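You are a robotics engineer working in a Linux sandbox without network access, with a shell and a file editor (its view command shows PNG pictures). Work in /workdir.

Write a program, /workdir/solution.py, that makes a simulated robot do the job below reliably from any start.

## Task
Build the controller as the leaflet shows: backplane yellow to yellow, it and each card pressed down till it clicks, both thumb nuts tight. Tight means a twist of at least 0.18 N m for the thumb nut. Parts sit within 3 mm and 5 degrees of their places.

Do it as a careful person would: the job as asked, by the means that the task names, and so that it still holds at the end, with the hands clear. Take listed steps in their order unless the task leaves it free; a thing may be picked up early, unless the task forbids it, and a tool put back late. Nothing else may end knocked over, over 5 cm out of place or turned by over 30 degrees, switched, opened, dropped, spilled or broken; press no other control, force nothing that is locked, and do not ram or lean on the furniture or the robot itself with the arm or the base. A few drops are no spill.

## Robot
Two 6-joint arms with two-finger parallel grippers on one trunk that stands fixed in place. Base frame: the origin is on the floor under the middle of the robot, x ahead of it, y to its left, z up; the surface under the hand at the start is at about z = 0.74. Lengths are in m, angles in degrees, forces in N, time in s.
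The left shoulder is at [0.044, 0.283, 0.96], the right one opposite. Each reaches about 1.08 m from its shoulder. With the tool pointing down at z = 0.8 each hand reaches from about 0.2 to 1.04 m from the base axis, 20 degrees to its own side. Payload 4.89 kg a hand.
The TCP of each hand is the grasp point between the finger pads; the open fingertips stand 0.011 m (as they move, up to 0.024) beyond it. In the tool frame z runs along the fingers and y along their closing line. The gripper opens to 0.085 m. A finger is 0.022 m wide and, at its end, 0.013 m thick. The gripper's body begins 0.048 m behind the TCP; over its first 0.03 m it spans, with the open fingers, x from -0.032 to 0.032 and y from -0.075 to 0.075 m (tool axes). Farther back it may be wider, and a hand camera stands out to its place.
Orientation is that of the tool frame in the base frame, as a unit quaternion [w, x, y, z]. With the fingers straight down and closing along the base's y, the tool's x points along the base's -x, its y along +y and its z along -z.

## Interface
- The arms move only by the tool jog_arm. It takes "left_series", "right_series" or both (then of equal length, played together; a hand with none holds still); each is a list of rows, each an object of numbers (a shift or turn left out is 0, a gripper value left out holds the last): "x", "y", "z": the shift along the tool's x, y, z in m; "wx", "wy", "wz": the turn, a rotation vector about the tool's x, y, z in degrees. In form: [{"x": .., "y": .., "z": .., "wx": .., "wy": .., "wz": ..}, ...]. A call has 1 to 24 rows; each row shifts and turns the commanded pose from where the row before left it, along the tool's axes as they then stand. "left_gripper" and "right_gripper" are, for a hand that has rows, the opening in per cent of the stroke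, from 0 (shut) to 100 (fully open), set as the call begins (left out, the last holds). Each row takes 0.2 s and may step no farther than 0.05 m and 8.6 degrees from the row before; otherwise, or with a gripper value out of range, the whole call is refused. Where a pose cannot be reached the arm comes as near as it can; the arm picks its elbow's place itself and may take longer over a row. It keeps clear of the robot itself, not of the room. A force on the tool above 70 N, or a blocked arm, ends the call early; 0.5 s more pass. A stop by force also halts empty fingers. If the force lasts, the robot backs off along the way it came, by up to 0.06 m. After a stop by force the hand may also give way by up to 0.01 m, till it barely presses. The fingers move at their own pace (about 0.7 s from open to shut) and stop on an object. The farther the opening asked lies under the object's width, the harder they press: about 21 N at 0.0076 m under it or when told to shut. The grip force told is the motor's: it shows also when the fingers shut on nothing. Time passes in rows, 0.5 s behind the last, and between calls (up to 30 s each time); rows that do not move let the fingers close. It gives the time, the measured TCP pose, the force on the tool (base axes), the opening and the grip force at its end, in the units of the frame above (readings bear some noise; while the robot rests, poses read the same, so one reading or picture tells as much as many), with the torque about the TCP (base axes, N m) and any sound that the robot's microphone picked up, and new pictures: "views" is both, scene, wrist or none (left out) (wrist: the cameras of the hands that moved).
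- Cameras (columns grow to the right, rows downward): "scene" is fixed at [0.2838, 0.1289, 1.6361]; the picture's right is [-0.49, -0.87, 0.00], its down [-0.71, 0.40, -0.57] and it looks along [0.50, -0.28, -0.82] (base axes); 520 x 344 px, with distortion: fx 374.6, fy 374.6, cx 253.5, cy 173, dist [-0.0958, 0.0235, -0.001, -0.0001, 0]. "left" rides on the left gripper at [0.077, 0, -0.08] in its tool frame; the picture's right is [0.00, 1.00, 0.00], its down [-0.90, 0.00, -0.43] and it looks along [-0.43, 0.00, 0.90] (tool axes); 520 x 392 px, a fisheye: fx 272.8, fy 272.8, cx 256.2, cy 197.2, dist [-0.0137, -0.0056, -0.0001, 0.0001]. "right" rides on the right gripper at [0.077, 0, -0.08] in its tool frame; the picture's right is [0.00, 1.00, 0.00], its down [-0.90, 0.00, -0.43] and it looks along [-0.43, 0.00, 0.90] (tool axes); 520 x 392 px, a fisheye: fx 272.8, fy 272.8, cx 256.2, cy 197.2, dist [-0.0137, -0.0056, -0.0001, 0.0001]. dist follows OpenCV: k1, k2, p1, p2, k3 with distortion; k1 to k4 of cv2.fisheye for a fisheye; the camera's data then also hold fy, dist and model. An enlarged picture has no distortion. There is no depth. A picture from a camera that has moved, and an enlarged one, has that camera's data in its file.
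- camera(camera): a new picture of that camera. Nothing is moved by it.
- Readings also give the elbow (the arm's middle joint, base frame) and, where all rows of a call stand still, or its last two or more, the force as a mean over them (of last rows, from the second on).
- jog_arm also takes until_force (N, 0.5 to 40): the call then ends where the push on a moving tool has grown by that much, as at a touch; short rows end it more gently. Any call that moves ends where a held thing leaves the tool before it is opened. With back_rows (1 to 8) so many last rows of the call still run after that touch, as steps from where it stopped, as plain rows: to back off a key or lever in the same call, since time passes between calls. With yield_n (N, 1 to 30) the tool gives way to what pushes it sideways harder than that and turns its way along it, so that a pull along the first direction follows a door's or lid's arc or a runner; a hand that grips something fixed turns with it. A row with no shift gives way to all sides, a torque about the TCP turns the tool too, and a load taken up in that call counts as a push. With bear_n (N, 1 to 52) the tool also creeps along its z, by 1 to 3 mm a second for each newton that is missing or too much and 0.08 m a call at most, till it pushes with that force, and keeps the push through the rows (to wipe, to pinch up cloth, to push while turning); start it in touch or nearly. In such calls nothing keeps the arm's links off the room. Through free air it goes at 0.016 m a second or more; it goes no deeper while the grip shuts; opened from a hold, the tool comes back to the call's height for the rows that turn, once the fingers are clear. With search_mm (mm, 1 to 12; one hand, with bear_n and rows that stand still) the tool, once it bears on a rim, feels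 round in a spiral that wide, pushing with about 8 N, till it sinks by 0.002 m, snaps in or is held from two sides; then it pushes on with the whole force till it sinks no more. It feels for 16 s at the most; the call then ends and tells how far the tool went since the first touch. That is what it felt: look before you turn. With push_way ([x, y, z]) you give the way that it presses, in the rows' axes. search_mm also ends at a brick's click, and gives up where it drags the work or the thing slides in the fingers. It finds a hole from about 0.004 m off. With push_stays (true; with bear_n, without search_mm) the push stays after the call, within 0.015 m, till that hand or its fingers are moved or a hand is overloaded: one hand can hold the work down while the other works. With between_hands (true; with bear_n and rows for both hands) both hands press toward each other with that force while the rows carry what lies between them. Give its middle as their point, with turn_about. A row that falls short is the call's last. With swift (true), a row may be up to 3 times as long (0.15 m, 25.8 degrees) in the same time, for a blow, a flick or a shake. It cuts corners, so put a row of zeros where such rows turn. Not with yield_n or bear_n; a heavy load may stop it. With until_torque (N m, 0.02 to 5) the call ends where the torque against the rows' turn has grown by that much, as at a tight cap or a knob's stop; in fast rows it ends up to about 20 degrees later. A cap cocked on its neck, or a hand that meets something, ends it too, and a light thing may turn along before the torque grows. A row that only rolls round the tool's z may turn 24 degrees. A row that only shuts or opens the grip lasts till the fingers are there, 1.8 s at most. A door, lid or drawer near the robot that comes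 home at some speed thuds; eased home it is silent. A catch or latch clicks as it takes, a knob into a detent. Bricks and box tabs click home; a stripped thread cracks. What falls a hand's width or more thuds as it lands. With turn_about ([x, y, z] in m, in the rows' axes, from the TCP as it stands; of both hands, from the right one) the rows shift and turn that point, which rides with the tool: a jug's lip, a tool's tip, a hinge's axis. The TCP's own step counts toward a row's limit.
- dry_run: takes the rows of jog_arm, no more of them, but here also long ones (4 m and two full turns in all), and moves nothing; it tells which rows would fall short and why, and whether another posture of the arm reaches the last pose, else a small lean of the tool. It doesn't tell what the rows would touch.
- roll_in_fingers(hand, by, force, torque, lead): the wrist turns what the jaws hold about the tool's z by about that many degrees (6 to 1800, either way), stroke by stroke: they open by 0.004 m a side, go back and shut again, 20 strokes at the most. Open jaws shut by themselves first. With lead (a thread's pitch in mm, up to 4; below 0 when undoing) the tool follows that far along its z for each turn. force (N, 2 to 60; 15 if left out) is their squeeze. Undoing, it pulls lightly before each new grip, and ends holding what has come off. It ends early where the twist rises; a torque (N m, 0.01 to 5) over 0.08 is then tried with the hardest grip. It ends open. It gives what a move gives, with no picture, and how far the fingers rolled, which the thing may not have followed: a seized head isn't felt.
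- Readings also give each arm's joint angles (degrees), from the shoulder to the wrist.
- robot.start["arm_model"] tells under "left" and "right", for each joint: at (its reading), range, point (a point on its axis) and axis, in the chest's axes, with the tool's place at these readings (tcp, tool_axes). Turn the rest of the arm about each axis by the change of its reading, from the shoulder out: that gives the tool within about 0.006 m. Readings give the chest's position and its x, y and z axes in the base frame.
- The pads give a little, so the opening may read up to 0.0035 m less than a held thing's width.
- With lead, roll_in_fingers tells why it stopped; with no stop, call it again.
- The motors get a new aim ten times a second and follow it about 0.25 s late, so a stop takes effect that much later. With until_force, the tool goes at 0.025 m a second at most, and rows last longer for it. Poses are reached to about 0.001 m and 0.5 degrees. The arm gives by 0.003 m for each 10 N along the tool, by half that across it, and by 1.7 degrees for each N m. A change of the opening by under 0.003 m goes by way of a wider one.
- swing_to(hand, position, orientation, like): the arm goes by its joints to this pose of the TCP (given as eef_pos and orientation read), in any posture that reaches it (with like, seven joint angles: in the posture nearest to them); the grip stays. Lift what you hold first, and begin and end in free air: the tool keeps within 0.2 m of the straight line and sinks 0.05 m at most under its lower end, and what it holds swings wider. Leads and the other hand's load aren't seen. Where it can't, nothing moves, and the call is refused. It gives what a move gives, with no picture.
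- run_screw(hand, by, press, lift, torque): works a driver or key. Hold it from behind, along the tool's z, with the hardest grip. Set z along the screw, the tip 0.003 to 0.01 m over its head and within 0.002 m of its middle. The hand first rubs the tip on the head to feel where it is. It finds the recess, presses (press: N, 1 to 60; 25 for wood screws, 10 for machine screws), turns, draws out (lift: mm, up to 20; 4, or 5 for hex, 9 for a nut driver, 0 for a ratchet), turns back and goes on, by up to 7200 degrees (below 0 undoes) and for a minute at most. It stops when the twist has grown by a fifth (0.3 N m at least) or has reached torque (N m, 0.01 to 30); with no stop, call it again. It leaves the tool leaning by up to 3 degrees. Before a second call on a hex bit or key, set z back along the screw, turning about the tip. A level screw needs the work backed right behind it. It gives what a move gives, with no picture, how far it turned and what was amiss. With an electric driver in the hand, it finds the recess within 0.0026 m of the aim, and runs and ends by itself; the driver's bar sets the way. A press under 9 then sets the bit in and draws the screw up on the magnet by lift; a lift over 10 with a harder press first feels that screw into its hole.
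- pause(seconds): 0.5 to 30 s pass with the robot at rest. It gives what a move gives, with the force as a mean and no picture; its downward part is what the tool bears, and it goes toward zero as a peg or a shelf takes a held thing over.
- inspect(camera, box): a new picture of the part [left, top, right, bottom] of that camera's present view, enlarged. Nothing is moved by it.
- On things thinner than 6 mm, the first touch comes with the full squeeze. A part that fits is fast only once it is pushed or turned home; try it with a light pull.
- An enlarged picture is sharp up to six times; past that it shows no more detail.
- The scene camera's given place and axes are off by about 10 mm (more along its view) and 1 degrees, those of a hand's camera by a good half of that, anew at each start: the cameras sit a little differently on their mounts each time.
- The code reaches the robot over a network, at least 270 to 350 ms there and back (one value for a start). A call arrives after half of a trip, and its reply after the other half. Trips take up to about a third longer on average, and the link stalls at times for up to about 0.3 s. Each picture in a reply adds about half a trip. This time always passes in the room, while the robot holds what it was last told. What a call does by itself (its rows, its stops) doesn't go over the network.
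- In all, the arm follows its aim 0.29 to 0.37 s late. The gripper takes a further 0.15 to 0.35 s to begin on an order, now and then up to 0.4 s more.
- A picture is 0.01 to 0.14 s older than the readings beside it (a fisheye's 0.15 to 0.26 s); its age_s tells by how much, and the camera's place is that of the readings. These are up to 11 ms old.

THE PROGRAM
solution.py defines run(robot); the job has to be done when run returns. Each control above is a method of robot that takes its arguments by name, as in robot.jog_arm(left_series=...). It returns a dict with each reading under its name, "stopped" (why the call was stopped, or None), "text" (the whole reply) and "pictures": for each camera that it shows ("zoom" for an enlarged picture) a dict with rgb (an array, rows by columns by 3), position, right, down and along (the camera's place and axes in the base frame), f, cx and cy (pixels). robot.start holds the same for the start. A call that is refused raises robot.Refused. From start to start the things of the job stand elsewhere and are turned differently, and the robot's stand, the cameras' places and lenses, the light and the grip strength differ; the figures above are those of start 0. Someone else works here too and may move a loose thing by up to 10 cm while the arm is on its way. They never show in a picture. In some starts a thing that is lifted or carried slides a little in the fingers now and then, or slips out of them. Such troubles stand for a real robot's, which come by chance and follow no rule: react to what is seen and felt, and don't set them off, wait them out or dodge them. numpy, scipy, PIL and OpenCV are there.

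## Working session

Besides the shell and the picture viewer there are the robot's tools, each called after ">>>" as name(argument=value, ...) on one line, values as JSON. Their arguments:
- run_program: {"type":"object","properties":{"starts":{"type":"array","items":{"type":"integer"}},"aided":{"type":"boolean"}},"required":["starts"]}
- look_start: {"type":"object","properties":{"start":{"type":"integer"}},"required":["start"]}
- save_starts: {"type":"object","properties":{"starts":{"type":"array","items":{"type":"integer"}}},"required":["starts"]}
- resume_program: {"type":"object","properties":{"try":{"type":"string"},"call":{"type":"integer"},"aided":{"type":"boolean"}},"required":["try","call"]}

Start 0 reads:
time: 0.0
left_eef_pos: [0.5983, 0.225, 1.1002]
left_orientation: [0.001, 0.0, 1.0, 0.001]
left_ft_force: [1.4, -0.4, -0.9]
left_wrist_torque: [-0.02, 0.0, 0.01]
left_width: 0.0854
left_finger_force: 0.1
left_joint angles: [6.5, 9.1, 0.0, 86.4, 95.5, 90.0, 6.5]
left_elbow: [0.1258, 0.4067, 1.3804]
right_eef_pos: [0.6593, -0.3113, 1.0468]
right_orientation: [-0.001, 0.0, 1.0, 0.0]
right_ft_force: [-1.0, 0.2, 0.2]
right_wrist_torque: [0.03, -0.02, -0.05]
right_width: 0.0852
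right_finger_force: 0.0
right_joint angles: [-2.4, 15.0, 0.0, 86.9, 102.0, 90.0, -2.4]
right_elbow: [0.1697, -0.4193, 1.37]
chest position: [0.0006, 0.0007, 0.9609]
chest axes: [[1.0, 0.0, 0.0], [0.0, 1.0, 0.0], [0.0, 0.0, 1.0]]
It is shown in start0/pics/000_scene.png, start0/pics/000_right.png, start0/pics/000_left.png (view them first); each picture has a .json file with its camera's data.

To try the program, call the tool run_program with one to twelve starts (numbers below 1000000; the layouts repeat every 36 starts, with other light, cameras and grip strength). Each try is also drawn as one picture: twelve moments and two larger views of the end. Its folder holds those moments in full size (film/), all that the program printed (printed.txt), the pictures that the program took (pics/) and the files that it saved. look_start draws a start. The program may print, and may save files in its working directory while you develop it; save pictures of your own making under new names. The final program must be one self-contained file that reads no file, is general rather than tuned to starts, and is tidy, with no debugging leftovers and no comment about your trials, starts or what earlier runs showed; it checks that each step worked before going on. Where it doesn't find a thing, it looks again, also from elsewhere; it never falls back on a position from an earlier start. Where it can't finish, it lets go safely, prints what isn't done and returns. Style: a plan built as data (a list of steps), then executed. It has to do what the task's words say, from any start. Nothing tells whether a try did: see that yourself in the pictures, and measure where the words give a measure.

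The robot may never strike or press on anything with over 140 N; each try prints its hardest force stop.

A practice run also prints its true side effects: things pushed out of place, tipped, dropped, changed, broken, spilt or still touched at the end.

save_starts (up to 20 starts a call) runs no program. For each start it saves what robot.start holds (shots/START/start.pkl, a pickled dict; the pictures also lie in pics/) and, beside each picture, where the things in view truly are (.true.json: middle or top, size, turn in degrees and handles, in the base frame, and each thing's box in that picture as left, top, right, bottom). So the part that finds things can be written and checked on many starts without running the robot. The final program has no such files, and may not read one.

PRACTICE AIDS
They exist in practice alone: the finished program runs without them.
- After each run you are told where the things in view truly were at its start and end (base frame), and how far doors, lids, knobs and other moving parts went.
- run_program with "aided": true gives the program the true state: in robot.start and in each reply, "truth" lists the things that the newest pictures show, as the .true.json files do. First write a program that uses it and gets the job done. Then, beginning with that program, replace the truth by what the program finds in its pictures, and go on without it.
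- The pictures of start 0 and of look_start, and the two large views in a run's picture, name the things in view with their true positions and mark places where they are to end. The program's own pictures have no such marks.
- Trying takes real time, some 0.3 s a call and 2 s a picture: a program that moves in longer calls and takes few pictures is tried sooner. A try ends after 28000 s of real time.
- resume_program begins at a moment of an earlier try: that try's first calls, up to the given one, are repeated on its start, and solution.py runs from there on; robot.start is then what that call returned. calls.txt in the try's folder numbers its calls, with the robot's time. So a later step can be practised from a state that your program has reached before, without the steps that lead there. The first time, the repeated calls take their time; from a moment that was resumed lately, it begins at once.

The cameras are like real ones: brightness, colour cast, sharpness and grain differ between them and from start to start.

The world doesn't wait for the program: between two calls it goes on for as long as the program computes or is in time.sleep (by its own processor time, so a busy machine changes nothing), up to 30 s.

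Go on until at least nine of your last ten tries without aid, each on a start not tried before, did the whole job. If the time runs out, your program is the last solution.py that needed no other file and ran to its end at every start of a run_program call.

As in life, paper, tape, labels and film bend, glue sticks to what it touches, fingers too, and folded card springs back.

```bash
cd /workdir; ls -laR . | head -50; cat start0/pics/*.json; nproc; free -g; python3 --version
```

```text
.:
total 16
drwxr-xr-x  4 agent agent 4096 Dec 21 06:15 .
drwxr-xr-x 22 root  root  4096 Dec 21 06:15 ..
drwxr-xr-x  2 agent agent 4096 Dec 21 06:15 pics
drwxr-xr-x  3 agent agent 4096 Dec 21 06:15 start0

./pics:
total 8
drwxr-xr-x 2 agent agent 4096 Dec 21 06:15 .
drwxr-xr-x 4 agent agent 4096 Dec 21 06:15 ..

./start0:
total 12
drwxr-xr-x 3 agent agent 4096 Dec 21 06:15 .
drwxr-xr-x 4 agent agent 4096 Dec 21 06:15 ..
drwxr-xr-x 2 agent agent 4096 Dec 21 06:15 pics

./start0/pics:
total 832
drwxr-xr-x 2 agent agent   4096 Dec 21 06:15 .
drwxr-xr-x 3 agent agent   4096 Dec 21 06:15 ..
-rw-r--r-- 1 agent agent    275 Jan  1  1970 000_left.json
-rw-r--r-- 1 agent agent 271970 Jan  1  1970 000_left.png
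-rw-r--r-- 1 agent agent    272 Jan  1  1970 000_right.json
-rw-r--r-- 1 agent agent 294098 Jan  1  1970 000_right.png
-rw-r--r-- 1 agent agent    278 Jan  1  1970 000_scene.json
-rw-r--r-- 1 agent agent 260690 Jan  1  1970 000_scene.png
{"position": [0.5218, 0.2232, 1.1799], "right": [-0.0004, 1.0, -0.0012], "down": [0.9025, 0.0009, 0.4308], "along": [0.4308, -0.0009, -0.9025], "f": 272.8, "cx": 256.2, "cy": 197.2, "fy": 272.8, "dist": [-0.0137, -0.0056, -0.0001, 0.0001], "model": "fisheye", "age_s": 0.153}{"position": [0.5825, -0.3122, 1.1271], "right": [0.0008, 1.0, -0.0013], "down": [0.9028, -0.0002, 0.43], "along": [0.43, -0.0014, -0.9028], "f": 272.8, "cx": 256.2, "cy": 197.2, "fy": 272.8, "dist": [-0.0137, -0.0056, -0.0001, 0.0001], "model": "fisheye", "age_s": 0.231}{"position": [0.2838, 0.1289, 1.6361], "right": [-0.4912, -0.8711, 0.0], "down": [-0.7135, 0.4024, -0.5735], "along": [0.4996, -0.2817, -0.8192], "f": 374.6, "cx": 253.5, "cy": 173.0, "fy": 374.6, "dist": [-0.0958, 0.0235, -0.001, -0.0001, 0], "model": "radial", "age_s": 0.042}2
               total        used        free      shared  buff/cache   available
Mem:               3           0           3           0           0           3
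Swap:              0           0           0
Python 3.13.15
```

View /workdir/start0/pics/000_scene.png

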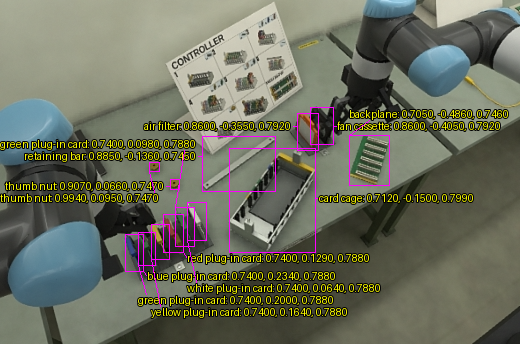

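View /workdir/start0/pics/000_right.png

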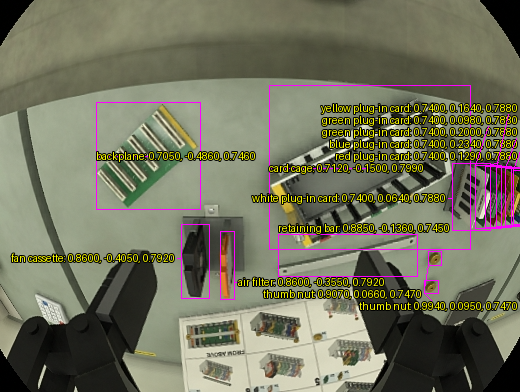

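View /workdir/start0/pics/000_left.png

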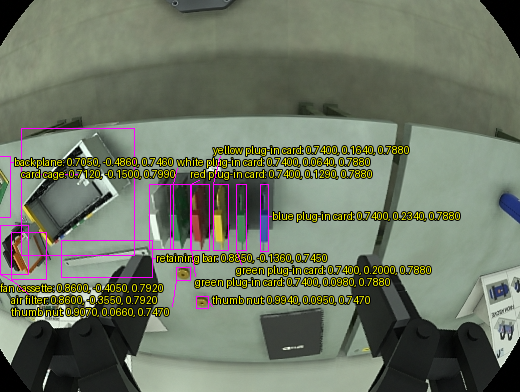

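>>> save_starts(starts=[0,1,2,3,4,5,6,7,8,9,10,11])

```text
shots/0: start.pkl, pics/000_scene.true.json, pics/000_right.true.json, pics/000_left.true.json
shots/1: start.pkl, pics/000_scene.true.json, pics/000_right.true.json, pics/000_left.true.json
shots/2: start.pkl, pics/000_scene.true.json, pics/000_right.true.json, pics/000_left.true.json
shots/3: start.pkl, pics/000_scene.true.json, pics/000_right.true.json, pics/000_left.true.json
shots/4: start.pkl, pics/000_scene.true.json, pics/000_right.true.json, pics/000_left.true.json
shots/5: start.pkl, pics/000_scene.true.json, pics/000_right.true.json, pics/000_left.true.json
shots/6: start.pkl, pics/000_scene.true.json, pics/000_right.true.json, pics/000_left.true.json
shots/7: start.pkl, pics/000_scene.true.json, pics/000_right.true.json, pics/000_left.true.json
shots/8: start.pkl, pics/000_scene.true.json, pics/000_right.true.json, pics/000_left.true.json
shots/9: start.pkl, pics/000_scene.true.json, pics/000_right.true.json, pics/000_left.true.json
shots/10: start.pkl, pics/000_scene.true.json, pics/000_right.true.json, pics/000_left.true.json
shots/11: start.pkl, pics/000_scene.true.json, pics/000_right.true.json, pics/000_left.true.json
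```

>>> look_start(start=1)

```text
time: 0.0
left_eef_pos: [0.6662, 0.3406, 1.0412]
left_orientation: [0.001, 0.0, 1.0, 0.0]
left_ft_force: [-0.5, 0.9, 0.0]
left_wrist_torque: [-0.01, -0.02, 0.0]
left_width: 0.0854
left_finger_force: 0.0
left_joint angles: [-5.3, 15.5, 0.0, 87.3, 102.8, 90.0, -5.3]
left_elbow: [0.1733, 0.4251, 1.3722]
right_eef_pos: [0.6159, -0.2393, 1.0269]
right_orientation: [-0.001, 0.0, 1.0, -0.001]
right_ft_force: [0.2, -0.4, 0.3]
right_wrist_torque: [0.02, -0.01, 0.01]
right_width: 0.0854
right_finger_force: 0.1
right_joint angles: [4.9, 12.4, 0.0, 93.2, 105.5, 90.0, 4.9]
right_elbow: [0.1499, -0.4064, 1.3749]
chest position: [0.0, 0.0009, 0.9607]
chest axes: [[1.0, -0.0004, 0.0], [0.0004, 1.0, 0.0], [0.0, 0.0, 1.0]]
pictures: runs/002_start1/pics/000_scene.png, runs/002_start1/pics/000_right.png, runs/002_start1/pics/000_left.png
```

```bash
cd /workdir; ls -R shots/0 runs; cat shots/0/pics/000_scene.true.json; python3 -c "
import pickle
d=pickle.load(open('shots/0/start.pkl','rb'))
for k,v in d.items():
    if k=='pictures':
        for c,p in v.items(): print(c,{a:(b if a!='rgb' else b.shape) for a,b in p.items()})
    else: print(k,repr(v))
"; pip list 2>/dev/null; which gcc g++ cc
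```

```text
runs:
002_start1

runs/002_start1:
pics

runs/002_start1/pics:
000_left.json
000_left.png
000_right.json
000_right.png
000_scene.json
000_scene.png

shots/0:
pics
start.pkl

shots/0/pics:
000_left.json
000_left.png
000_left.true.json
000_right.json
000_right.png
000_right.true.json
000_scene.json
000_scene.png
000_scene.true.json
{"time_s": 0.0, "things": [{"name": "card cage", "centre": [0.712, -0.15, 0.799], "size": [0.26, 0.116, 0.118], "yaw": 119.0, "tilt": 0, "foot_top_z": [0.74, 0.858], "box": [229, 148, 315, 252]}, {"name": "fan cassette", "centre": [0.86, -0.405, 0.792], "size": [0.018, 0.1, 0.094], "yaw": -90.0, "tilt": 0, "foot_top_z": [0.745, 0.839], "box": [310, 107, 333, 144]}, {"name": "air filter", "centre": [0.86, -0.355, 0.792], "size": [0.008, 0.1, 0.094], "yaw": -90.0, "tilt": 0, "foot_top_z": [0.745, 0.839], "box": [297, 113, 318, 150]}, {"name": "retaining bar", "centre": [0.885, -0.136, 0.745], "size": [0.27, 0.018, 0.01], "yaw": 103.0, "tilt": 0, "foot_top_z": [0.74, 0.75], "box": [202, 136, 275, 191]}, {"name": "backplane", "centre": [0.705, -0.486, 0.746], "size": [0.168, 0.082, 0.012], "yaw": -53.0, "tilt": 0, "foot_top_z": [0.74, 0.752], "box": [349, 135, 389, 185]}, {"name": "red plug-in card", "centre": [0.74, 0.129, 0.788], "size": [0.018, 0.1, 0.087], "yaw": -90.0, "tilt": 1, "foot_top_z": [0.745, 0.832], "box": [163, 214, 183, 252]}, {"name": "blue plug-in card", "centre": [0.74, 0.234, 0.788], "size": [0.012, 0.1, 0.087], "yaw": -90.0, "tilt": 1, "foot_top_z": [0.745, 0.832], "box": [125, 234, 143, 271]}, {"name": "white plug-in card", "centre": [0.74, 0.064, 0.788], "size": [0.012, 0.1, 0.087], "yaw": -90.0, "tilt": 1, "foot_top_z": [0.745, 0.832], "box": [187, 202, 206, 240]}, {"name": "green plug-in card", "centre": [0.74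, 0.2, 0.788], "size": [0.012, 0.1, 0.087], "yaw": -90.0, "tilt": 1, "foot_top_z": [0.745, 0.832], "box": [138, 232, 155, 265]}, {"name": "green plug-in card", "centre": [0.74, 0.098, 0.788], "size": [0.012, 0.1, 0.087], "yaw": -90.0, "tilt": 1, "foot_top_z": [0.745, 0.832], "box": [175, 207, 194, 246]}, {"name": "yellow plug-in card", "centre": [0.74, 0.164, 0.788], "size": [0.017, 0.1, 0.087], "yaw": -90.0, "tilt": 1, "foot_top_z": [0.745, 0.832], "box": [151, 224, 169, 259]}, {"name": "thumb nut", "centre": [0.907, 0.066, 0.747], "size": [0.027, 0.027, 0.014], "yaw": 131.0, "tilt": 0, "foot_top_z": [0.74, 0.754], "box": [170, 179, 179, 189]}, {"name": "thumb nut", "centre": [0.994, 0.095, 0.747], "size": [0.027, 0.027, 0.014], "yaw": -70.0, "tilt": 0, "foot_top_z": [0.74, 0.754], "box": [149, 162, 159, 171]}]}stopped None
text 'time: 0.0\nleft_eef_pos: [0.5983, 0.225, 1.1002]\nleft_orientation: [0.001, 0.0, 1.0, 0.001]\nleft_ft_force: [1.4, -0.4, -0.9]\nleft_wrist_torque: [-0.02, 0.0, 0.01]\nleft_width: 0.0854\nleft_finger_force: 0.1\nleft_joint angles: [6.5, 9.1, 0.0, 86.4, 95.5, 90.0, 6.5]\nleft_elbow: [0.1258, 0.4067, 1.3804]\nright_eef_pos: [0.6593, -0.3113, 1.0468]\nright_orientation: [-0.001, 0.0, 1.0, 0.0]\nright_ft_force: [-1.0, 0.2, 0.2]\nright_wrist_torque: [0.03, -0.02, -0.05]\nright_width: 0.0852\nright_finger_force: 0.0\nright_joint angles: [-2.4, 15.0, 0.0, 86.9, 102.0, 90.0, -2.4]\nright_elbow: [0.1697, -0.4193, 1.37]\nchest position: [0.0006, 0.0007, 0.9609]\nchest axes: [[1.0, 0.0, 0.0], [0.0, 1.0, 0.0], [0.0, 0.0, 1.0]]'
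time 0.0
left_eef_pos [0.5983, 0.225, 1.1002]
left_orientation [0.001, 0.0, 1.0, 0.001]
left_ft_force [1.4, -0.4, -0.9]
left_wrist_torque [-0.02, 0.0, 0.01]
left_width 0.0854
left_finger_force 0.1
left_joint angles [6.5, 9.1, 0.0, 86.4, 95.5, 90.0, 6.5]
left_elbow [0.1258, 0.4067, 1.3804]
right_eef_pos [0.6593, -0.3113, 1.0468]
right_orientation [-0.001, 0.0, 1.0, 0.0]
right_ft_force [-1.0, 0.2, 0.2]
right_wrist_torque [0.03, -0.02, -0.05]
right_width 0.0852
right_finger_force 0.0
right_joint angles [-2.4, 15.0, 0.0, 86.9, 102.0, 90.0, -2.4]
right_elbow [0.1697, -0.4193, 1.37]
chest position [0.0006, 0.0007, 0.9609]
chest axes [[1.0, 0.0, 0.0], [0.0, 1.0, 0.0], [0.0, 0.0, 1.0]]
scene {'position': array([0.2838, 0.1289, 1.6361]), 'right': array([-0.4912, -0.8711,  0.    ]), 'down': array([-0.7135,  0.4024, -0.5735]), 'along': array([ 0.4996, -0.2817, -0.8192]), 'f': 374.6, 'cx': 253.5, 'cy': 173.0, 'fy': 374.6, 'dist': array([-0.0958,  0.0235, -0.001 , -0.0001,  0.    ]), 'model': 'radial', 'age_s': 0.042, 'rgb': (344, 520, 3)}
right {'position': array([ 0.5825, -0.3122,  1.1271]), 'right': array([ 8.0e-04,  1.0e+00, -1.3e-03]), 'down': array([ 9.028e-01, -2.000e-04,  4.300e-01]), 'along': array([ 0.43  , -0.0014, -0.9028]), 'f': 272.8, 'cx': 256.2, 'cy': 197.2, 'fy': 272.8, 'dist': array([-0.0137, -0.0056, -0.0001,  0.0001]), 'model': 'fisheye', 'age_s': 0.231, 'rgb': (392, 520, 3)}
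left {'position': array([0.5218, 0.2232, 1.1799]), 'right': array([-4.0e-04,  1.0e+00, -1.2e-03]), 'down': array([9.025e-01, 9.000e-04, 4.308e-01]), 'along': array([ 4.308e-01, -9.000e-04, -9.025e-01]), 'f': 272.8, 'cx': 256.2, 'cy': 197.2, 'fy': 272.8, 'dist': array([-0.0137, -0.0056, -0.0001,  0.0001]), 'model': 'fisheye', 'age_s': 0.153, 'rgb': (392, 520, 3)}which: no gcc in (/usr/local/sbin:/usr/local/bin:/usr/sbin:/usr/bin:/sbin:/bin)
which: no g++ in (/usr/local/sbin:/usr/local/bin:/usr/sbin:/usr/bin:/sbin:/bin)
which: no cc in (/usr/local/sbin:/usr/local/bin:/usr/sbin:/usr/bin:/sbin:/bin)
```

View /workdir/runs/002_start1/pics/000_scene.png

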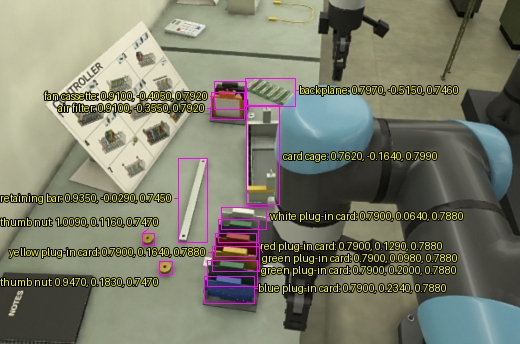

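>>> save_starts(starts=[12,13,14,15,16,17,18,19,20,21,22,23,24,25,26,27,28,29,30,31])

```text
shots/12: start.pkl, pics/000_scene.true.json, pics/000_right.true.json, pics/000_left.true.json
shots/13: start.pkl, pics/000_scene.true.json, pics/000_right.true.json, pics/000_left.true.json
shots/14: start.pkl, pics/000_scene.true.json, pics/000_right.true.json, pics/000_left.true.json
shots/15: start.pkl, pics/000_scene.true.json, pics/000_right.true.json, pics/000_left.true.json
shots/16: start.pkl, pics/000_scene.true.json, pics/000_right.true.json, pics/000_left.true.json
shots/17: start.pkl, pics/000_scene.true.json, pics/000_right.true.json, pics/000_left.true.json
shots/18: start.pkl, pics/000_scene.true.json, pics/000_right.true.json, pics/000_left.true.json
shots/19: start.pkl, pics/000_scene.true.json, pics/000_right.true.json, pics/000_left.true.json
shots/20: start.pkl, pics/000_scene.true.json, pics/000_right.true.json, pics/000_left.true.json
shots/21: start.pkl, pics/000_scene.true.json, pics/000_right.true.json, pics/000_left.true.json
shots/22: start.pkl, pics/000_scene.true.json, pics/000_right.true.json, pics/000_left.true.json
shots/23: start.pkl, pics/000_scene.true.json, pics/000_right.true.json, pics/000_left.true.json
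shots/24: start.pkl, pics/000_scene.true.json, pics/000_right.true.json, pics/000_left.true.json
shots/25: start.pkl, pics/000_scene.true.json, pics/000_right.true.json, pics/000_left.true.json
shots/26: start.pkl, pics/000_scene.true.json, pics/000_right.true.json, pics/000_left.true.json
shots/27: start.pkl, pics/000_scene.true.json, pics/000_right.true.json, pics/000_left.true.json
shots/28: start.pkl, pics/000_scene.true.json, pics/000_right.true.json, pics/000_left.true.json
shots/29: start.pkl, pics/000_scene.true.json, pics/000_right.true.json, pics/000_left.true.json
shots/30: start.pkl, pics/000_scene.true.json, pics/000_right.true.json, pics/000_left.true.json
shots/31: start.pkl, pics/000_scene.true.json, pics/000_right.true.json, pics/000_left.true.json
```

>>> save_starts(starts=[32,33,34,35,36,37,72,73])

```text
shots/32: start.pkl, pics/000_scene.true.json, pics/000_right.true.json, pics/000_left.true.json
shots/33: start.pkl, pics/000_scene.true.json, pics/000_right.true.json, pics/000_left.true.json
shots/34: start.pkl, pics/000_scene.true.json, pics/000_right.true.json, pics/000_left.true.json
shots/35: start.pkl, pics/000_scene.true.json, pics/000_right.true.json, pics/000_left.true.json
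shots/36: start.pkl, pics/000_scene.true.json, pics/000_right.true.json, pics/000_left.true.json
shots/37: start.pkl, pics/000_scene.true.json, pics/000_right.true.json, pics/000_left.true.json
shots/72: start.pkl, pics/000_scene.true.json, pics/000_right.true.json, pics/000_left.true.json
shots/73: start.pkl, pics/000_scene.true.json, pics/000_right.true.json, pics/000_left.true.json
```

```bash
cd /workdir; mkdir -p tools; cat > tools/tab.py <<'E'
import json,glob,pickle,numpy as np
for s in list(range(38))+[72,73]:
    th={}
    for c in ['scene','left','right']:
        for t in json.load(open(f'shots/{s}/pics/000_{c}.true.json'))['things']:
            th[(t['name'],tuple(t['centre']))]=t
    d=pickle.load(open(f'shots/{s}/start.pkl','rb'))
    print('==',s,'L',d['left_eef_pos'],'R',d['right_eef_pos'],'cam',d['pictures']['scene']['position'], d['chest position'])
    o=[]
    for k in sorted(th,key=lambda k:(('card' in k[0] and 'plug' in k[0]),k[0] if 'plug' not in k[0] else '',k[1][1])):
        t=th[k]
        if 'plug' in k[0]: o.append(f"{k[0][:3]}{t['centre'][0]:.3f},{t['centre'][1]:.3f},{t['yaw']:.0f},{t['size'][0]*1000:.0f}")
        else: o.append(f"{k[0][:8]} {t['centre'][0]:.3f},{t['centre'][1]:.3f},{t['centre'][2]:.3f},{t['yaw']:.0f}")
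    print('   ',' | '.join(o))
E
python3 tools/tab.py
```

```text
== 0 L [0.5983, 0.225, 1.1002] R [0.6593, -0.3113, 1.0468] cam [0.2838 0.1289 1.6361] [0.0006, 0.0007, 0.9609]
    air filt 0.860,-0.355,0.792,-90 | backplan 0.705,-0.486,0.746,-53 | card cag 0.712,-0.150,0.799,119 | fan cass 0.860,-0.405,0.792,-90 | retainin 0.885,-0.136,0.745,103 | thumb nu 0.907,0.066,0.747,131 | thumb nu 0.994,0.095,0.747,-70 | whi0.740,0.064,-90,12 | gre0.740,0.098,-90,12 | red0.740,0.129,-90,18 | yel0.740,0.164,-90,17 | gre0.740,0.200,-90,12 | blu0.740,0.234,-90,12
== 1 L [0.6662, 0.3406, 1.0412] R [0.6159, -0.2393, 1.0269] cam [0.6754 0.5958 1.5245] [0.0, 0.0009, 0.9607]
    air filt 0.910,-0.355,0.792,-90 | backplan 0.797,-0.515,0.746,153 | card cag 0.762,-0.164,0.799,-80 | fan cass 0.910,-0.405,0.792,-90 | retainin 0.935,-0.029,0.745,-87 | thumb nu 1.009,0.116,0.747,30 | thumb nu 0.947,0.183,0.747,-48 | whi0.790,0.064,-90,12 | gre0.790,0.098,-90,12 | red0.790,0.129,-90,18 | yel0.790,0.164,-90,17 | gre0.790,0.200,-90,12 | blu0.790,0.234,-90,12
== 2 L [0.5852, 0.3663, 0.9951] R [0.5404, -0.1457, 1.0926] cam [0.5446 0.4947 1.6313] [-0.0005, -0.0004, 0.9597]
    air filt 0.960,-0.305,0.792,-90 | backplan 0.850,-0.498,0.746,-86 | card cag 0.923,-0.123,0.799,163 | fan cass 0.960,-0.355,0.792,-90 | retainin 0.729,-0.056,0.745,91 | thumb nu 0.944,0.054,0.747,-31 | thumb nu 0.753,0.265,0.747,88 | whi0.840,0.114,-90,12 | gre0.840,0.148,-90,12 | red0.840,0.179,-90,18 | yel0.840,0.214,-90,17 | gre0.840,0.250,-90,12 | blu0.840,0.284,-90,12
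== 3 L [0.653, 0.2485, 1.0826] R [0.5169, -0.3246, 1.1014] cam [0.68   0.4477 1.5723] [-0.0004, -0.0001, 0.9604]
    air filt 0.910,-0.455,0.792,-90 | backplan 0.758,-0.489,0.746,-81 | card cag 0.894,-0.214,0.799,-93 | fan cass 0.910,-0.505,0.792,-90 | retainin 0.741,-0.222,0.745,107 | thumb nu 0.905,0.122,0.747,-175 | thumb nu 0.933,0.196,0.747,-121 | whi0.790,-0.036,-90,12 | gre0.790,-0.002,-90,12 | red0.790,0.029,-90,18 | yel0.790,0.064,-90,17 | gre0.790,0.100,-90,12 | blu0.790,0.134,-90,12
== 4 L [0.5261, 0.1944, 1.0919] R [0.5892, -0.351, 1.0328] cam [0.5409 0.6679 1.8463] [-0.0001, -0.0009, 0.9602]
    air filt 0.860,-0.405,0.792,-90 | backplan 0.683,-0.544,0.746,-31 | card cag 0.698,-0.233,0.799,98 | fan cass 0.860,-0.455,0.792,-90 | retainin 0.860,-0.141,0.745,-114 | thumb nu 1.006,-0.242,0.747,142 | thumb nu 1.009,-0.069,0.747,-154 | whi0.740,0.014,-90,12 | gre0.740,0.048,-90,12 | red0.740,0.079,-90,18 | yel0.740,0.114,-90,17 | gre0.740,0.150,-90,12 | blu0.740,0.184,-90,12
== 5 L [0.5338, 0.1712, 1.0522] R [0.6365, -0.3784, 1.091] cam [0.5305 0.5692 1.4768] [0.0007, -0.0003, 0.96]
    air filt 0.860,-0.355,0.792,-90 | backplan 0.697,-0.446,0.746,-64 | card cag 0.726,-0.148,0.799,-102 | fan cass 0.860,-0.405,0.792,-90 | retainin 0.893,-0.100,0.745,96 | thumb nu 0.901,-0.279,0.747,177 | thumb nu 0.939,0.246,0.747,-172 | whi0.740,0.064,-90,12 | gre0.740,0.098,-90,12 | red0.740,0.129,-90,18 | yel0.740,0.164,-90,17 | gre0.740,0.200,-90,12 | blu0.740,0.234,-90,12
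== 6 L [0.5413, 0.146, 1.0479] R [0.5399, -0.363, 1.0888] cam [ 0.691  -1.0302  1.3649] [-0.0003, -0.0006, 0.9593]
    air filt 0.860,-0.505,0.792,-90 | backplan 0.695,-0.540,0.746,113 | card cag 0.774,-0.271,0.799,-90 | fan cass 0.860,-0.555,0.792,-90 | retainin 0.931,-0.310,0.745,114 | thumb nu 0.908,-0.114,0.747,-80 | thumb nu 0.643,-0.013,0.747,0 | whi0.740,-0.086,-90,12 | gre0.740,-0.052,-90,12 | red0.740,-0.021,-90,18 | yel0.740,0.014,-90,17 | gre0.740,0.050,-90,12 | blu0.740,0.084,-90,12
== 7 L [0.5425, 0.2643, 1.0243] R [0.6702, -0.2454, 1.0171] cam [ 0.5581 -0.1132  1.8487] [-0.0001, -0.0001, 0.9604]
    air filt 0.860,-0.305,0.792,-90 | backplan 0.747,-0.492,0.746,-89 | card cag 0.843,-0.166,0.799,11 | fan cass 0.860,-0.355,0.792,-90 | retainin 0.936,0.166,0.745,100 | thumb nu 0.652,0.037,0.747,-133 | thumb nu 0.758,0.042,0.747,-109 | whi0.740,0.114,-90,12 | gre0.740,0.148,-90,12 | red0.740,0.179,-90,18 | yel0.740,0.214,-90,17 | gre0.740,0.250,-90,12 | blu0.740,0.284,-90,12
== 8 L [0.6423, 0.2571, 1.0206] R [0.6995, -0.25, 1.0133] cam [0.6122 0.4349 1.6039] [-0.0005, -0.0001, 0.9594]
    air filt 0.910,-0.405,0.792,-90 | backplan 0.735,-0.441,0.746,-158 | card cag 0.906,-0.193,0.799,-176 | fan cass 0.910,-0.455,0.792,-90 | retainin 0.692,-0.210,0.745,-101 | thumb nu 0.683,0.166,0.747,-151 | thumb nu 0.903,0.257,0.747,-73 | whi0.790,0.014,-90,12 | gre0.790,0.048,-90,12 | red0.790,0.079,-90,18 | yel0.790,0.114,-90,17 | gre0.790,0.150,-90,12 | blu0.790,0.184,-90,12
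== 9 L [0.536, 0.1649, 1.024] R [0.5246, -0.3611, 1.0739] cam [0.3917 0.0826 1.7223] [-0.0001, -0.0005, 0.9602]
    air filt 0.960,-0.505,0.792,-90 | backplan 0.825,-0.677,0.746,-14 | card cag 0.822,-0.287,0.799,-84 | fan cass 0.960,-0.555,0.792,-90 | retainin 0.966,-0.218,0.745,-75 | thumb nu 0.734,0.040,0.747,-47 | thumb nu 0.836,0.160,0.747,114 | whi0.840,-0.086,-90,12 | gre0.840,-0.052,-90,12 | red0.840,-0.021,-90,18 | yel0.840,0.014,-90,17 | gre0.840,0.050,-90,12 | blu0.840,0.084,-90,12
== 10 L [0.6481, 0.2445, 1.0741] R [0.5234, -0.1985, 1.0615] cam [ 0.802  -0.908   1.4588] [-0.0003, 0.0004, 0.9602]
    air filt 0.960,-0.355,0.792,-90 | backplan 0.849,-0.522,0.746,9 | card cag 0.842,-0.106,0.799,-90 | fan cass 0.960,-0.405,0.792,-90 | retainin 1.028,-0.199,0.745,-68 | thumb nu 0.966,0.165,0.747,-54 | thumb nu 0.733,0.171,0.747,-70 | whi0.840,0.064,-90,12 | gre0.840,0.098,-90,12 | red0.840,0.129,-90,18 | yel0.840,0.164,-90,17 | gre0.840,0.200,-90,12 | blu0.840,0.234,-90,12
== 11 L [0.6608, 0.2293, 1.0317] R [0.6676, -0.3563, 1.0763] cam [0.4028 0.2562 1.634 ] [-0.0002, 0.0003, 0.9603]
    air filt 0.860,-0.455,0.792,-90 | backplan 0.657,-0.476,0.746,85 | card cag 0.698,-0.216,0.799,-83 | fan cass 0.860,-0.505,0.792,-90 | retainin 0.899,-0.294,0.745,116 | thumb nu 0.878,-0.095,0.747,-123 | thumb nu 0.857,0.191,0.747,159 | whi0.740,-0.036,-90,12 | gre0.740,-0.002,-90,12 | red0.740,0.029,-90,18 | yel0.740,0.064,-90,17 | gre0.740,0.100,-90,12 | blu0.740,0.134,-90,12
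== 12 L [0.5449, 0.1296, 1.0229] R [0.5638, -0.2341, 1.0225] cam [0.7254 0.4898 1.4979] [0.0007, -0.0008, 0.9584]
    air filt 0.960,-0.455,0.792,-90 | backplan 0.788,-0.526,0.746,19 | card cag 0.790,-0.281,0.799,93 | fan cass 0.960,-0.505,0.792,-90 | retainin 0.960,-0.147,0.745,97 | thumb nu 1.018,-0.053,0.747,3 | thumb nu 0.726,0.177,0.747,119 | whi0.840,-0.036,-90,12 | gre0.840,-0.002,-90,12 | red0.840,0.029,-90,18 | yel0.840,0.064,-90,17 | gre0.840,0.100,-90,12 | blu0.840,0.134,-90,12
== 13 L [0.519, 0.2071, 1.0557] R [0.6947, -0.3612, 1.0381] cam [0.5098 0.474  1.5086] [0.0006, 0.0003, 0.9595]
    air filt 0.910,-0.355,0.792,-90 | backplan 0.821,-0.518,0.746,-162 | card cag 0.789,-0.138,0.799,-76 | fan cass 0.910,-0.405,0.792,-90 | retainin 0.960,-0.074,0.745,-90 | thumb nu 0.642,-0.006,0.747,134 | thumb nu 0.668,0.062,0.747,-113 | whi0.790,0.064,-90,12 | gre0.790,0.098,-90,12 | red0.790,0.129,-90,18 | yel0.790,0.164,-90,17 | gre0.790,0.200,-90,12 | blu0.790,0.234,-90,12
== 14 L [0.5274, 0.1927, 1.0522] R [0.6578, -0.3974, 1.1012] cam [0.7371 0.615  1.3912] [0.0008, -0.0007, 0.9606]
    air filt 0.910,-0.455,0.792,-90 | backplan 0.733,-0.515,0.746,14 | card cag 0.821,-0.241,0.799,-76 | fan cass 0.910,-0.505,0.792,-90 | retainin 1.010,-0.252,0.745,98 | thumb nu 0.683,-0.187,0.747,79 | thumb nu 0.675,0.154,0.747,146 | whi0.790,-0.036,-90,12 | gre0.790,-0.002,-90,12 | red0.790,0.029,-90,18 | yel0.790,0.064,-90,17 | gre0.790,0.100,-90,12 | blu0.790,0.134,-90,12
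== 15 L [0.5859, 0.2519, 1.0527] R [0.6978, -0.2998, 1.0035] cam [0.2123 0.6962 2.2147] [-0.0001, 0.0003, 0.9591]
    air filt 0.910,-0.355,0.792,-90 | backplan 0.719,-0.413,0.746,108 | card cag 0.810,-0.102,0.799,-77 | fan cass 0.910,-0.405,0.792,-90 | retainin 0.934,-0.195,0.745,-90 | thumb nu 0.977,-0.153,0.747,-77 | thumb nu 0.671,-0.130,0.747,3 | whi0.790,0.064,-90,12 | gre0.790,0.098,-90,12 | red0.790,0.129,-90,18 | yel0.790,0.164,-90,17 | gre0.790,0.200,-90,12 | blu0.790,0.234,-90,12
== 16 L [0.6088, 0.2346, 1.0389] R [0.5079, -0.2356, 1.0938] cam [ 0.2888 -0.9694  1.8978] [-0.0011, -0.0008, 0.9601]
    air filt 0.860,-0.455,0.792,-90 | backplan 0.708,-0.612,0.746,-69 | card cag 0.719,-0.212,0.799,-81 | fan cass 0.860,-0.505,0.792,-90 | retainin 0.862,-0.274,0.745,86 | thumb nu 0.836,-0.065,0.747,-34 | thumb nu 0.904,0.018,0.747,11 | whi0.740,-0.036,-90,12 | gre0.740,-0.002,-90,12 | red0.740,0.029,-90,18 | yel0.740,0.064,-90,17 | gre0.740,0.100,-90,12 | blu0.740,0.134,-90,12
== 17 L [0.5416, 0.1453, 1.0528] R [0.5264, -0.2752, 1.0189] cam [0.5342 0.5278 1.4197] [0.0002, 0.0005, 0.96]
    air filt 0.910,-0.405,0.792,-90 | backplan 0.759,-0.533,0.746,-178 | card cag 0.792,-0.189,0.799,-99 | fan cass 0.910,-0.455,0.792,-90 | retainin 0.931,-0.142,0.745,83 | thumb nu 0.953,-0.311,0.747,-93 | thumb nu 0.937,0.179,0.747,-98 | whi0.790,0.014,-90,12 | gre0.790,0.048,-90,12 | red0.790,0.079,-90,18 | yel0.790,0.114,-90,17 | gre0.790,0.150,-90,12 | blu0.790,0.184,-90,12
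== 18 L [0.6271, 0.2886, 1.0808] R [0.5815, -0.1865, 1.0727] cam [ 0.6311 -0.7462  1.5547] [-0.0001, 0.0007, 0.961]
    air filt 0.910,-0.305,0.792,-90 | backplan 0.802,-0.490,0.746,179 | card cag 0.769,-0.129,0.799,87 | fan cass 0.910,-0.355,0.792,-90 | retainin 0.915,0.068,0.745,88 | thumb nu 1.044,0.209,0.747,-26 | thumb nu 0.841,0.365,0.747,-169 | whi0.790,0.114,-90,12 | gre0.790,0.148,-90,12 | red0.790,0.179,-90,18 | yel0.790,0.214,-90,17 | gre0.790,0.250,-90,12 | blu0.790,0.284,-90,12
== 19 L [0.6431, 0.4466, 1.0049] R [0.6526, -0.2233, 1.0157] cam [ 0.527  -0.2104  1.7685] [0.0004, -0.0006, 0.9606]
    air filt 0.960,-0.305,0.792,-90 | backplan 0.815,-0.340,0.746,-106 | card cag 0.836,-0.055,0.799,-93 | fan cass 0.960,-0.355,0.792,-90 | retainin 0.956,-0.021,0.745,-94 | thumb nu 0.754,0.203,0.747,145 | thumb nu 0.944,0.311,0.747,-34 | whi0.840,0.114,-90,12 | gre0.840,0.148,-90,12 | red0.840,0.179,-90,18 | yel0.840,0.214,-90,17 | gre0.840,0.250,-90,12 | blu0.840,0.284,-90,12
== 20 L [0.6725, 0.2158, 1.0121] R [0.6061, -0.2373, 0.9947] cam [ 0.7218 -0.8435  1.495 ] [0.0005, 0.0014, 0.9601]
    air filt 0.960,-0.405,0.792,-90 | backplan 0.771,-0.474,0.746,97 | card cag 0.841,-0.151,0.799,-90 | fan cass 0.960,-0.455,0.792,-90 | retainin 1.005,-0.098,0.745,-72 | thumb nu 0.748,-0.167,0.747,85 | thumb nu 0.743,-0.025,0.747,54 | whi0.840,0.014,-90,12 | gre0.840,0.048,-90,12 | red0.840,0.079,-90,18 | yel0.840,0.114,-90,17 | gre0.840,0.150,-90,12 | blu0.840,0.184,-90,12
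== 21 L [0.599, 0.2087, 1.0158] R [0.641, -0.3544, 1.0847] cam [0.3868 0.166  1.6675] [0.0003, 0.0, 0.9593]
    air filt 0.910,-0.455,0.792,-90 | backplan 0.823,-0.630,0.746,32 | card cag 0.792,-0.243,0.799,-82 | fan cass 0.910,-0.505,0.792,-90 | retainin 0.895,-0.214,0.745,-91 | thumb nu 0.966,-0.084,0.747,-46 | thumb nu 0.952,0.033,0.747,163 | whi0.790,-0.036,-90,12 | gre0.790,-0.002,-90,12 | red0.790,0.029,-90,18 | yel0.790,0.064,-90,17 | gre0.790,0.100,-90,12 | blu0.790,0.134,-90,12
== 22 L [0.6189, 0.263, 0.9971] R [0.6958, -0.2339, 1.0052] cam [0.2896 0.3058 1.5743] [0.0013, -0.0006, 0.9595]
    air filt 0.860,-0.405,0.792,-90 | backplan 0.688,-0.517,0.746,38 | card cag 0.750,-0.199,0.799,-80 | fan cass 0.860,-0.455,0.792,-90 | retainin 0.810,-0.028,0.745,180 | thumb nu 0.933,-0.283,0.747,131 | thumb nu 0.890,0.097,0.747,-166 | whi0.740,0.014,-90,12 | gre0.740,0.048,-90,12 | red0.740,0.079,-90,18 | yel0.740,0.114,-90,17 | gre0.740,0.150,-90,12 | blu0.740,0.184,-90,12
== 23 L [0.6611, 0.3448, 1.0363] R [0.5291, -0.1829, 1.0582] cam [ 0.4601 -0.6421  1.5859] [-0.0002, 0.0002, 0.9589]
    air filt 0.910,-0.305,0.792,-90 | backplan 0.726,-0.434,0.746,-76 | card cag 0.802,-0.073,0.799,-87 | fan cass 0.910,-0.355,0.792,-90 | retainin 0.910,-0.142,0.745,-86 | thumb nu 1.010,0.007,0.747,-101 | thumb nu 0.920,0.146,0.747,-141 | whi0.790,0.114,-90,12 | gre0.790,0.148,-90,12 | red0.790,0.179,-90,18 | yel0.790,0.214,-90,17 | gre0.790,0.250,-90,12 | blu0.790,0.284,-90,12
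== 24 L [0.5507, 0.1074, 1.0033] R [0.5725, -0.2887, 1.04] cam [ 0.5786 -0.7583  1.6247] [-0.0008, 0.001, 0.9602]
    air filt 0.860,-0.405,0.792,-90 | backplan 0.704,-0.501,0.746,-69 | card cag 0.709,-0.234,0.799,105 | fan cass 0.860,-0.455,0.792,-90 | retainin 0.880,-0.212,0.745,-97 | thumb nu 0.947,-0.277,0.747,-106 | thumb nu 0.941,-0.108,0.747,167 | whi0.740,0.014,-90,12 | gre0.740,0.048,-90,12 | red0.740,0.079,-90,18 | yel0.740,0.114,-90,17 | gre0.740,0.150,-90,12 | blu0.740,0.184,-90,12
== 25 L [0.5547, 0.2148, 1.1012] R [0.6012, -0.2461, 1.03] cam [0.5843 0.4636 1.5661] [-0.0001, -0.0002, 0.9595]
    air filt 0.860,-0.355,0.792,-90 | backplan 0.713,-0.398,0.746,-60 | card cag 0.707,-0.120,0.799,95 | fan cass 0.860,-0.405,0.792,-90 | retainin 0.955,-0.186,0.745,103 | thumb nu 0.868,0.014,0.747,128 | thumb nu 0.848,0.214,0.747,-89 | whi0.740,0.064,-90,12 | gre0.740,0.098,-90,12 | red0.740,0.129,-90,18 | yel0.740,0.164,-90,17 | gre0.740,0.200,-90,12 | blu0.740,0.234,-90,12
== 26 L [0.6505, 0.1202, 1.0249] R [0.6006, -0.3994, 1.0571] cam [ 0.5715 -0.8114  1.6046] [-0.0002, -0.0007, 0.9606]
    air filt 0.910,-0.505,0.792,-90 | backplan 0.764,-0.538,0.746,83 | card cag 0.809,-0.283,0.799,-108 | fan cass 0.910,-0.555,0.792,-90 | retainin 0.951,-0.225,0.745,-84 | thumb nu 0.986,0.017,0.747,170 | thumb nu 0.946,0.107,0.747,22 | whi0.790,-0.086,-90,12 | gre0.790,-0.052,-90,12 | red0.790,-0.021,-90,18 | yel0.790,0.014,-90,17 | gre0.790,0.050,-90,12 | blu0.790,0.084,-90,12
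== 27 L [0.5247, 0.1972, 0.9971] R [0.6721, -0.2592, 1.0618] cam [ 0.4508 -0.9203  1.38  ] [0.001, 0.0004, 0.9596]
    air filt 0.860,-0.455,0.792,-90 | backplan 0.704,-0.515,0.746,88 | card cag 0.747,-0.255,0.799,-92 | fan cass 0.860,-0.505,0.792,-90 | retainin 0.888,-0.122,0.745,-96 | thumb nu 0.643,0.171,0.747,91 | thumb nu 0.888,0.174,0.747,-33 | whi0.740,-0.036,-90,12 | gre0.740,-0.002,-90,12 | red0.740,0.029,-90,18 | yel0.740,0.064,-90,17 | gre0.740,0.100,-90,12 | blu0.740,0.134,-90,12
== 28 L [0.5807, 0.2556, 1.0903] R [0.5391, -0.3266, 1.0918] cam [ 0.1467 -0.7192  1.4221] [-0.0001, 0.0001, 0.9605]
    air filt 0.860,-0.355,0.792,-90 | backplan 0.890,-0.529,0.746,-152 | card cag 0.743,-0.115,0.799,-96 | fan cass 0.860,-0.405,0.792,-90 | retainin 0.655,-0.415,0.745,83 | thumb nu 0.871,-0.260,0.747,-78 | thumb nu 0.615,-0.020,0.747,143 | whi0.740,0.064,-90,12 | gre0.740,0.098,-90,12 | red0.740,0.129,-90,18 | yel0.740,0.164,-90,17 | gre0.740,0.200,-90,12 | blu0.740,0.234,-90,12
== 29 L [0.5344, 0.1685, 1.0904] R [0.5833, -0.2291, 1.034] cam [ 0.5967 -0.8038  1.515 ] [-0.0009, 0.0006, 0.9598]
    air filt 0.860,-0.405,0.792,-90 | backplan 0.693,-0.464,0.746,-86 | card cag 0.727,-0.176,0.799,-80 | fan cass 0.860,-0.455,0.792,-90 | retainin 0.893,-0.220,0.745,-73 | thumb nu 0.869,0.118,0.747,147 | thumb nu 0.758,0.306,0.747,-89 | whi0.740,0.014,-90,12 | gre0.740,0.048,-90,12 | red0.740,0.079,-90,18 | yel0.740,0.114,-90,17 | gre0.740,0.150,-90,12 | blu0.740,0.184,-90,12
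== 30 L [0.6372, 0.233, 1.0499] R [0.59, -0.4149, 1.0609] cam [ 0.69   -0.715   1.6442] [0.0002, 0.0005, 0.9607]
    air filt 0.960,-0.455,0.792,-90 | backplan 0.804,-0.495,0.746,-89 | card cag 0.888,-0.207,0.799,-99 | fan cass 0.960,-0.505,0.792,-90 | retainin 1.051,-0.219,0.745,97 | thumb nu 0.759,-0.171,0.747,112 | thumb nu 1.053,0.053,0.747,26 | whi0.840,-0.036,-90,12 | gre0.840,-0.002,-90,12 | red0.840,0.029,-90,18 | yel0.840,0.064,-90,17 | gre0.840,0.100,-90,12 | blu0.840,0.134,-90,12
== 31 L [0.5912, 0.2137, 1.0925] R [0.6012, -0.4305, 1.0101] cam [ 0.3907 -0.8912  1.9945] [0.0003, -0.0004, 0.9599]
    air filt 0.910,-0.455,0.792,-90 | backplan 0.749,-0.606,0.746,-109 | card cag 0.788,-0.278,0.799,88 | fan cass 0.910,-0.505,0.792,-90 | retainin 0.964,-0.209,0.745,98 | thumb nu 0.898,-0.188,0.747,155 | thumb nu 0.690,0.041,0.747,-115 | whi0.790,-0.036,-90,12 | gre0.790,-0.002,-90,12 | red0.790,0.029,-90,18 | yel0.790,0.064,-90,17 | gre0.790,0.100,-90,12 | blu0.790,0.134,-90,12
== 32 L [0.6046, 0.1801, 1.0923] R [0.6553, -0.4396, 1.105] cam [ 0.5002 -0.0938  1.7999] [-0.0001, 0.0007, 0.9608]
    air filt 0.910,-0.505,0.792,-90 | backplan 0.741,-0.584,0.746,-115 | card cag 0.815,-0.286,0.799,84 | fan cass 0.910,-0.555,0.792,-90 | retainin 0.962,-0.180,0.745,97 | thumb nu 0.889,-0.097,0.747,46 | thumb nu 0.897,0.082,0.747,35 | whi0.790,-0.086,-90,12 | gre0.790,-0.052,-90,12 | red0.790,-0.021,-90,18 | yel0.790,0.014,-90,17 | gre0.790,0.050,-90,12 | blu0.790,0.084,-90,12
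== 33 L [0.5092, 0.2314, 1.0614] R [0.6945, -0.2776, 1.0417] cam [0.5522 0.9159 1.615 ] [-0.0008, -0.0005, 0.9593]
    air filt 0.910,-0.355,0.792,-90 | backplan 0.756,-0.479,0.746,-6 | card cag 0.804,-0.167,0.799,-85 | fan cass 0.910,-0.405,0.792,-90 | retainin 0.936,-0.148,0.745,-97 | thumb nu 1.011,-0.003,0.747,176 | thumb nu 0.705,0.016,0.747,-101 | whi0.790,0.064,-90,12 | gre0.790,0.098,-90,12 | red0.790,0.129,-90,18 | yel0.790,0.164,-90,17 | gre0.790,0.200,-90,12 | blu0.790,0.234,-90,12
== 34 L [0.5464, 0.1246, 1.0822] R [0.5019, -0.3181, 0.9995] cam [0.5425 0.3231 1.5937] [0.0003, 0.0003, 0.9604]
    air filt 0.960,-0.505,0.792,-90 | backplan 0.798,-0.561,0.746,-109 | card cag 0.868,-0.298,0.799,-96 | fan cass 0.960,-0.555,0.792,-90 | retainin 1.015,-0.224,0.745,-93 | thumb nu 0.732,-0.170,0.747,113 | thumb nu 0.950,0.035,0.747,-64 | whi0.840,-0.086,-90,12 | gre0.840,-0.052,-90,12 | red0.840,-0.021,-90,18 | yel0.840,0.014,-90,17 | gre0.840,0.050,-90,12 | blu0.840,0.084,-90,12
== 35 L [0.5269, 0.1903, 1.0935] R [0.6994, -0.3196, 1.0154] cam [0.545  0.5731 1.4299] [-0.0004, 0.0008, 0.9598]
    air filt 0.910,-0.405,0.792,-90 | backplan 0.739,-0.465,0.746,153 | card cag 0.799,-0.206,0.799,-173 | fan cass 0.910,-0.455,0.792,-90 | retainin 0.996,-0.199,0.745,93 | thumb nu 0.731,-0.093,0.747,-72 | thumb nu 0.907,0.253,0.747,-16 | whi0.790,0.014,-90,12 | gre0.790,0.048,-90,12 | red0.790,0.079,-90,18 | yel0.790,0.114,-90,17 | gre0.790,0.150,-90,12 | blu0.790,0.184,-90,12
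== 36 L [0.5348, 0.1678, 1.0677] R [0.6543, -0.2572, 1.0982] cam [ 0.8064 -0.8924  1.4645] [-0.0005, -0.0, 0.9598]
    air filt 0.860,-0.355,0.792,-90 | backplan 0.705,-0.486,0.746,-53 | card cag 0.712,-0.150,0.799,119 | fan cass 0.860,-0.405,0.792,-90 | retainin 0.884,-0.137,0.745,103 | thumb nu 0.907,0.066,0.747,131 | thumb nu 0.994,0.095,0.747,-70 | whi0.740,0.064,-90,12 | gre0.740,0.098,-90,12 | red0.740,0.129,-90,18 | yel0.740,0.164,-90,17 | gre0.740,0.200,-90,12 | blu0.740,0.234,-90,12
== 37 L [0.6233, 0.3124, 1.102] R [0.5402, -0.1499, 1.0676] cam [ 0.5034 -0.7985  1.5446] [-0.0002, -0.0008, 0.9606]
    air filt 0.910,-0.355,0.792,-90 | backplan 0.797,-0.515,0.746,153 | card cag 0.762,-0.164,0.799,-80 | fan cass 0.910,-0.405,0.792,-90 | retainin 0.935,-0.029,0.745,-87 | thumb nu 1.009,0.116,0.747,30 | thumb nu 0.947,0.183,0.747,-48 | whi0.790,0.064,-90,12 | gre0.790,0.098,-90,12 | red0.790,0.129,-90,18 | yel0.790,0.164,-90,17 | gre0.790,0.200,-90,12 | blu0.790,0.234,-90,12
== 72 L [0.6443, 0.2102, 1.0005] R [0.5062, -0.2413, 1.1034] cam [ 0.605  -0.8136  1.5404] [-0.0002, 0.0004, 0.9603]
    air filt 0.860,-0.355,0.792,-90 | backplan 0.705,-0.486,0.746,-53 | card cag 0.712,-0.150,0.799,119 | fan cass 0.860,-0.405,0.792,-90 | retainin 0.884,-0.137,0.745,103 | thumb nu 0.907,0.066,0.747,131 | thumb nu 0.994,0.095,0.747,-70 | whi0.740,0.064,-90,12 | gre0.740,0.098,-90,12 | red0.740,0.129,-90,18 | yel0.740,0.164,-90,17 | gre0.740,0.200,-90,12 | blu0.740,0.234,-90,12
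== 73 L [0.6709, 0.2878, 1.0011] R [0.5235, -0.1975, 1.0879] cam [ 0.4321 -0.6428  1.65  ] [0.0005, -0.0004, 0.9599]
    air filt 0.910,-0.355,0.792,-90 | backplan 0.797,-0.514,0.746,153 | card cag 0.762,-0.164,0.799,-80 | fan cass 0.910,-0.405,0.792,-90 | retainin 0.935,-0.029,0.745,-87 | thumb nu 1.009,0.116,0.747,30 | thumb nu 0.947,0.183,0.747,-48 | whi0.790,0.064,-90,12 | gre0.790,0.098,-90,12 | red0.790,0.129,-90,18 | yel0.790,0.164,-90,17 | gre0.790,0.200,-90,12 | blu0.790,0.234,-90,12
```

```bash
cd /workdir; cat > solution.py <<'E'
import numpy as np, os, pickle
def run(robot):
    print(os.getcwd(), os.listdir('.'), os.path.exists('/workdir/tools'))
    print([k for k in robot.start.keys()])
    print(robot.start.get('arm_model'))
    print([a for a in dir(robot) if not a.startswith('__')])
    for cam,box in [('scene',[160,0,310,150]),('scene',[165,40,245,120]),('scene',[225,15,305,95]),('scene',[190,70,270,150]),('scene',[235,55,315,135]),('scene',[220,140,330,260]),('right',[260,100,470,250]),('right',[90,95,210,215]),('left',[140,170,290,260]),('right',[165,195,255,305]),('right',[270,225,450,305]),('right',[175,290,300,392])]:
        r=robot.inspect(camera=cam,box=box)
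        z=r['pictures']['zoom']
        print({k:(v if k!='rgb' else v.shape) for k,v in z.items()}, r['text'][:200], list(r.keys()))
E
```

```text
(no output)
```

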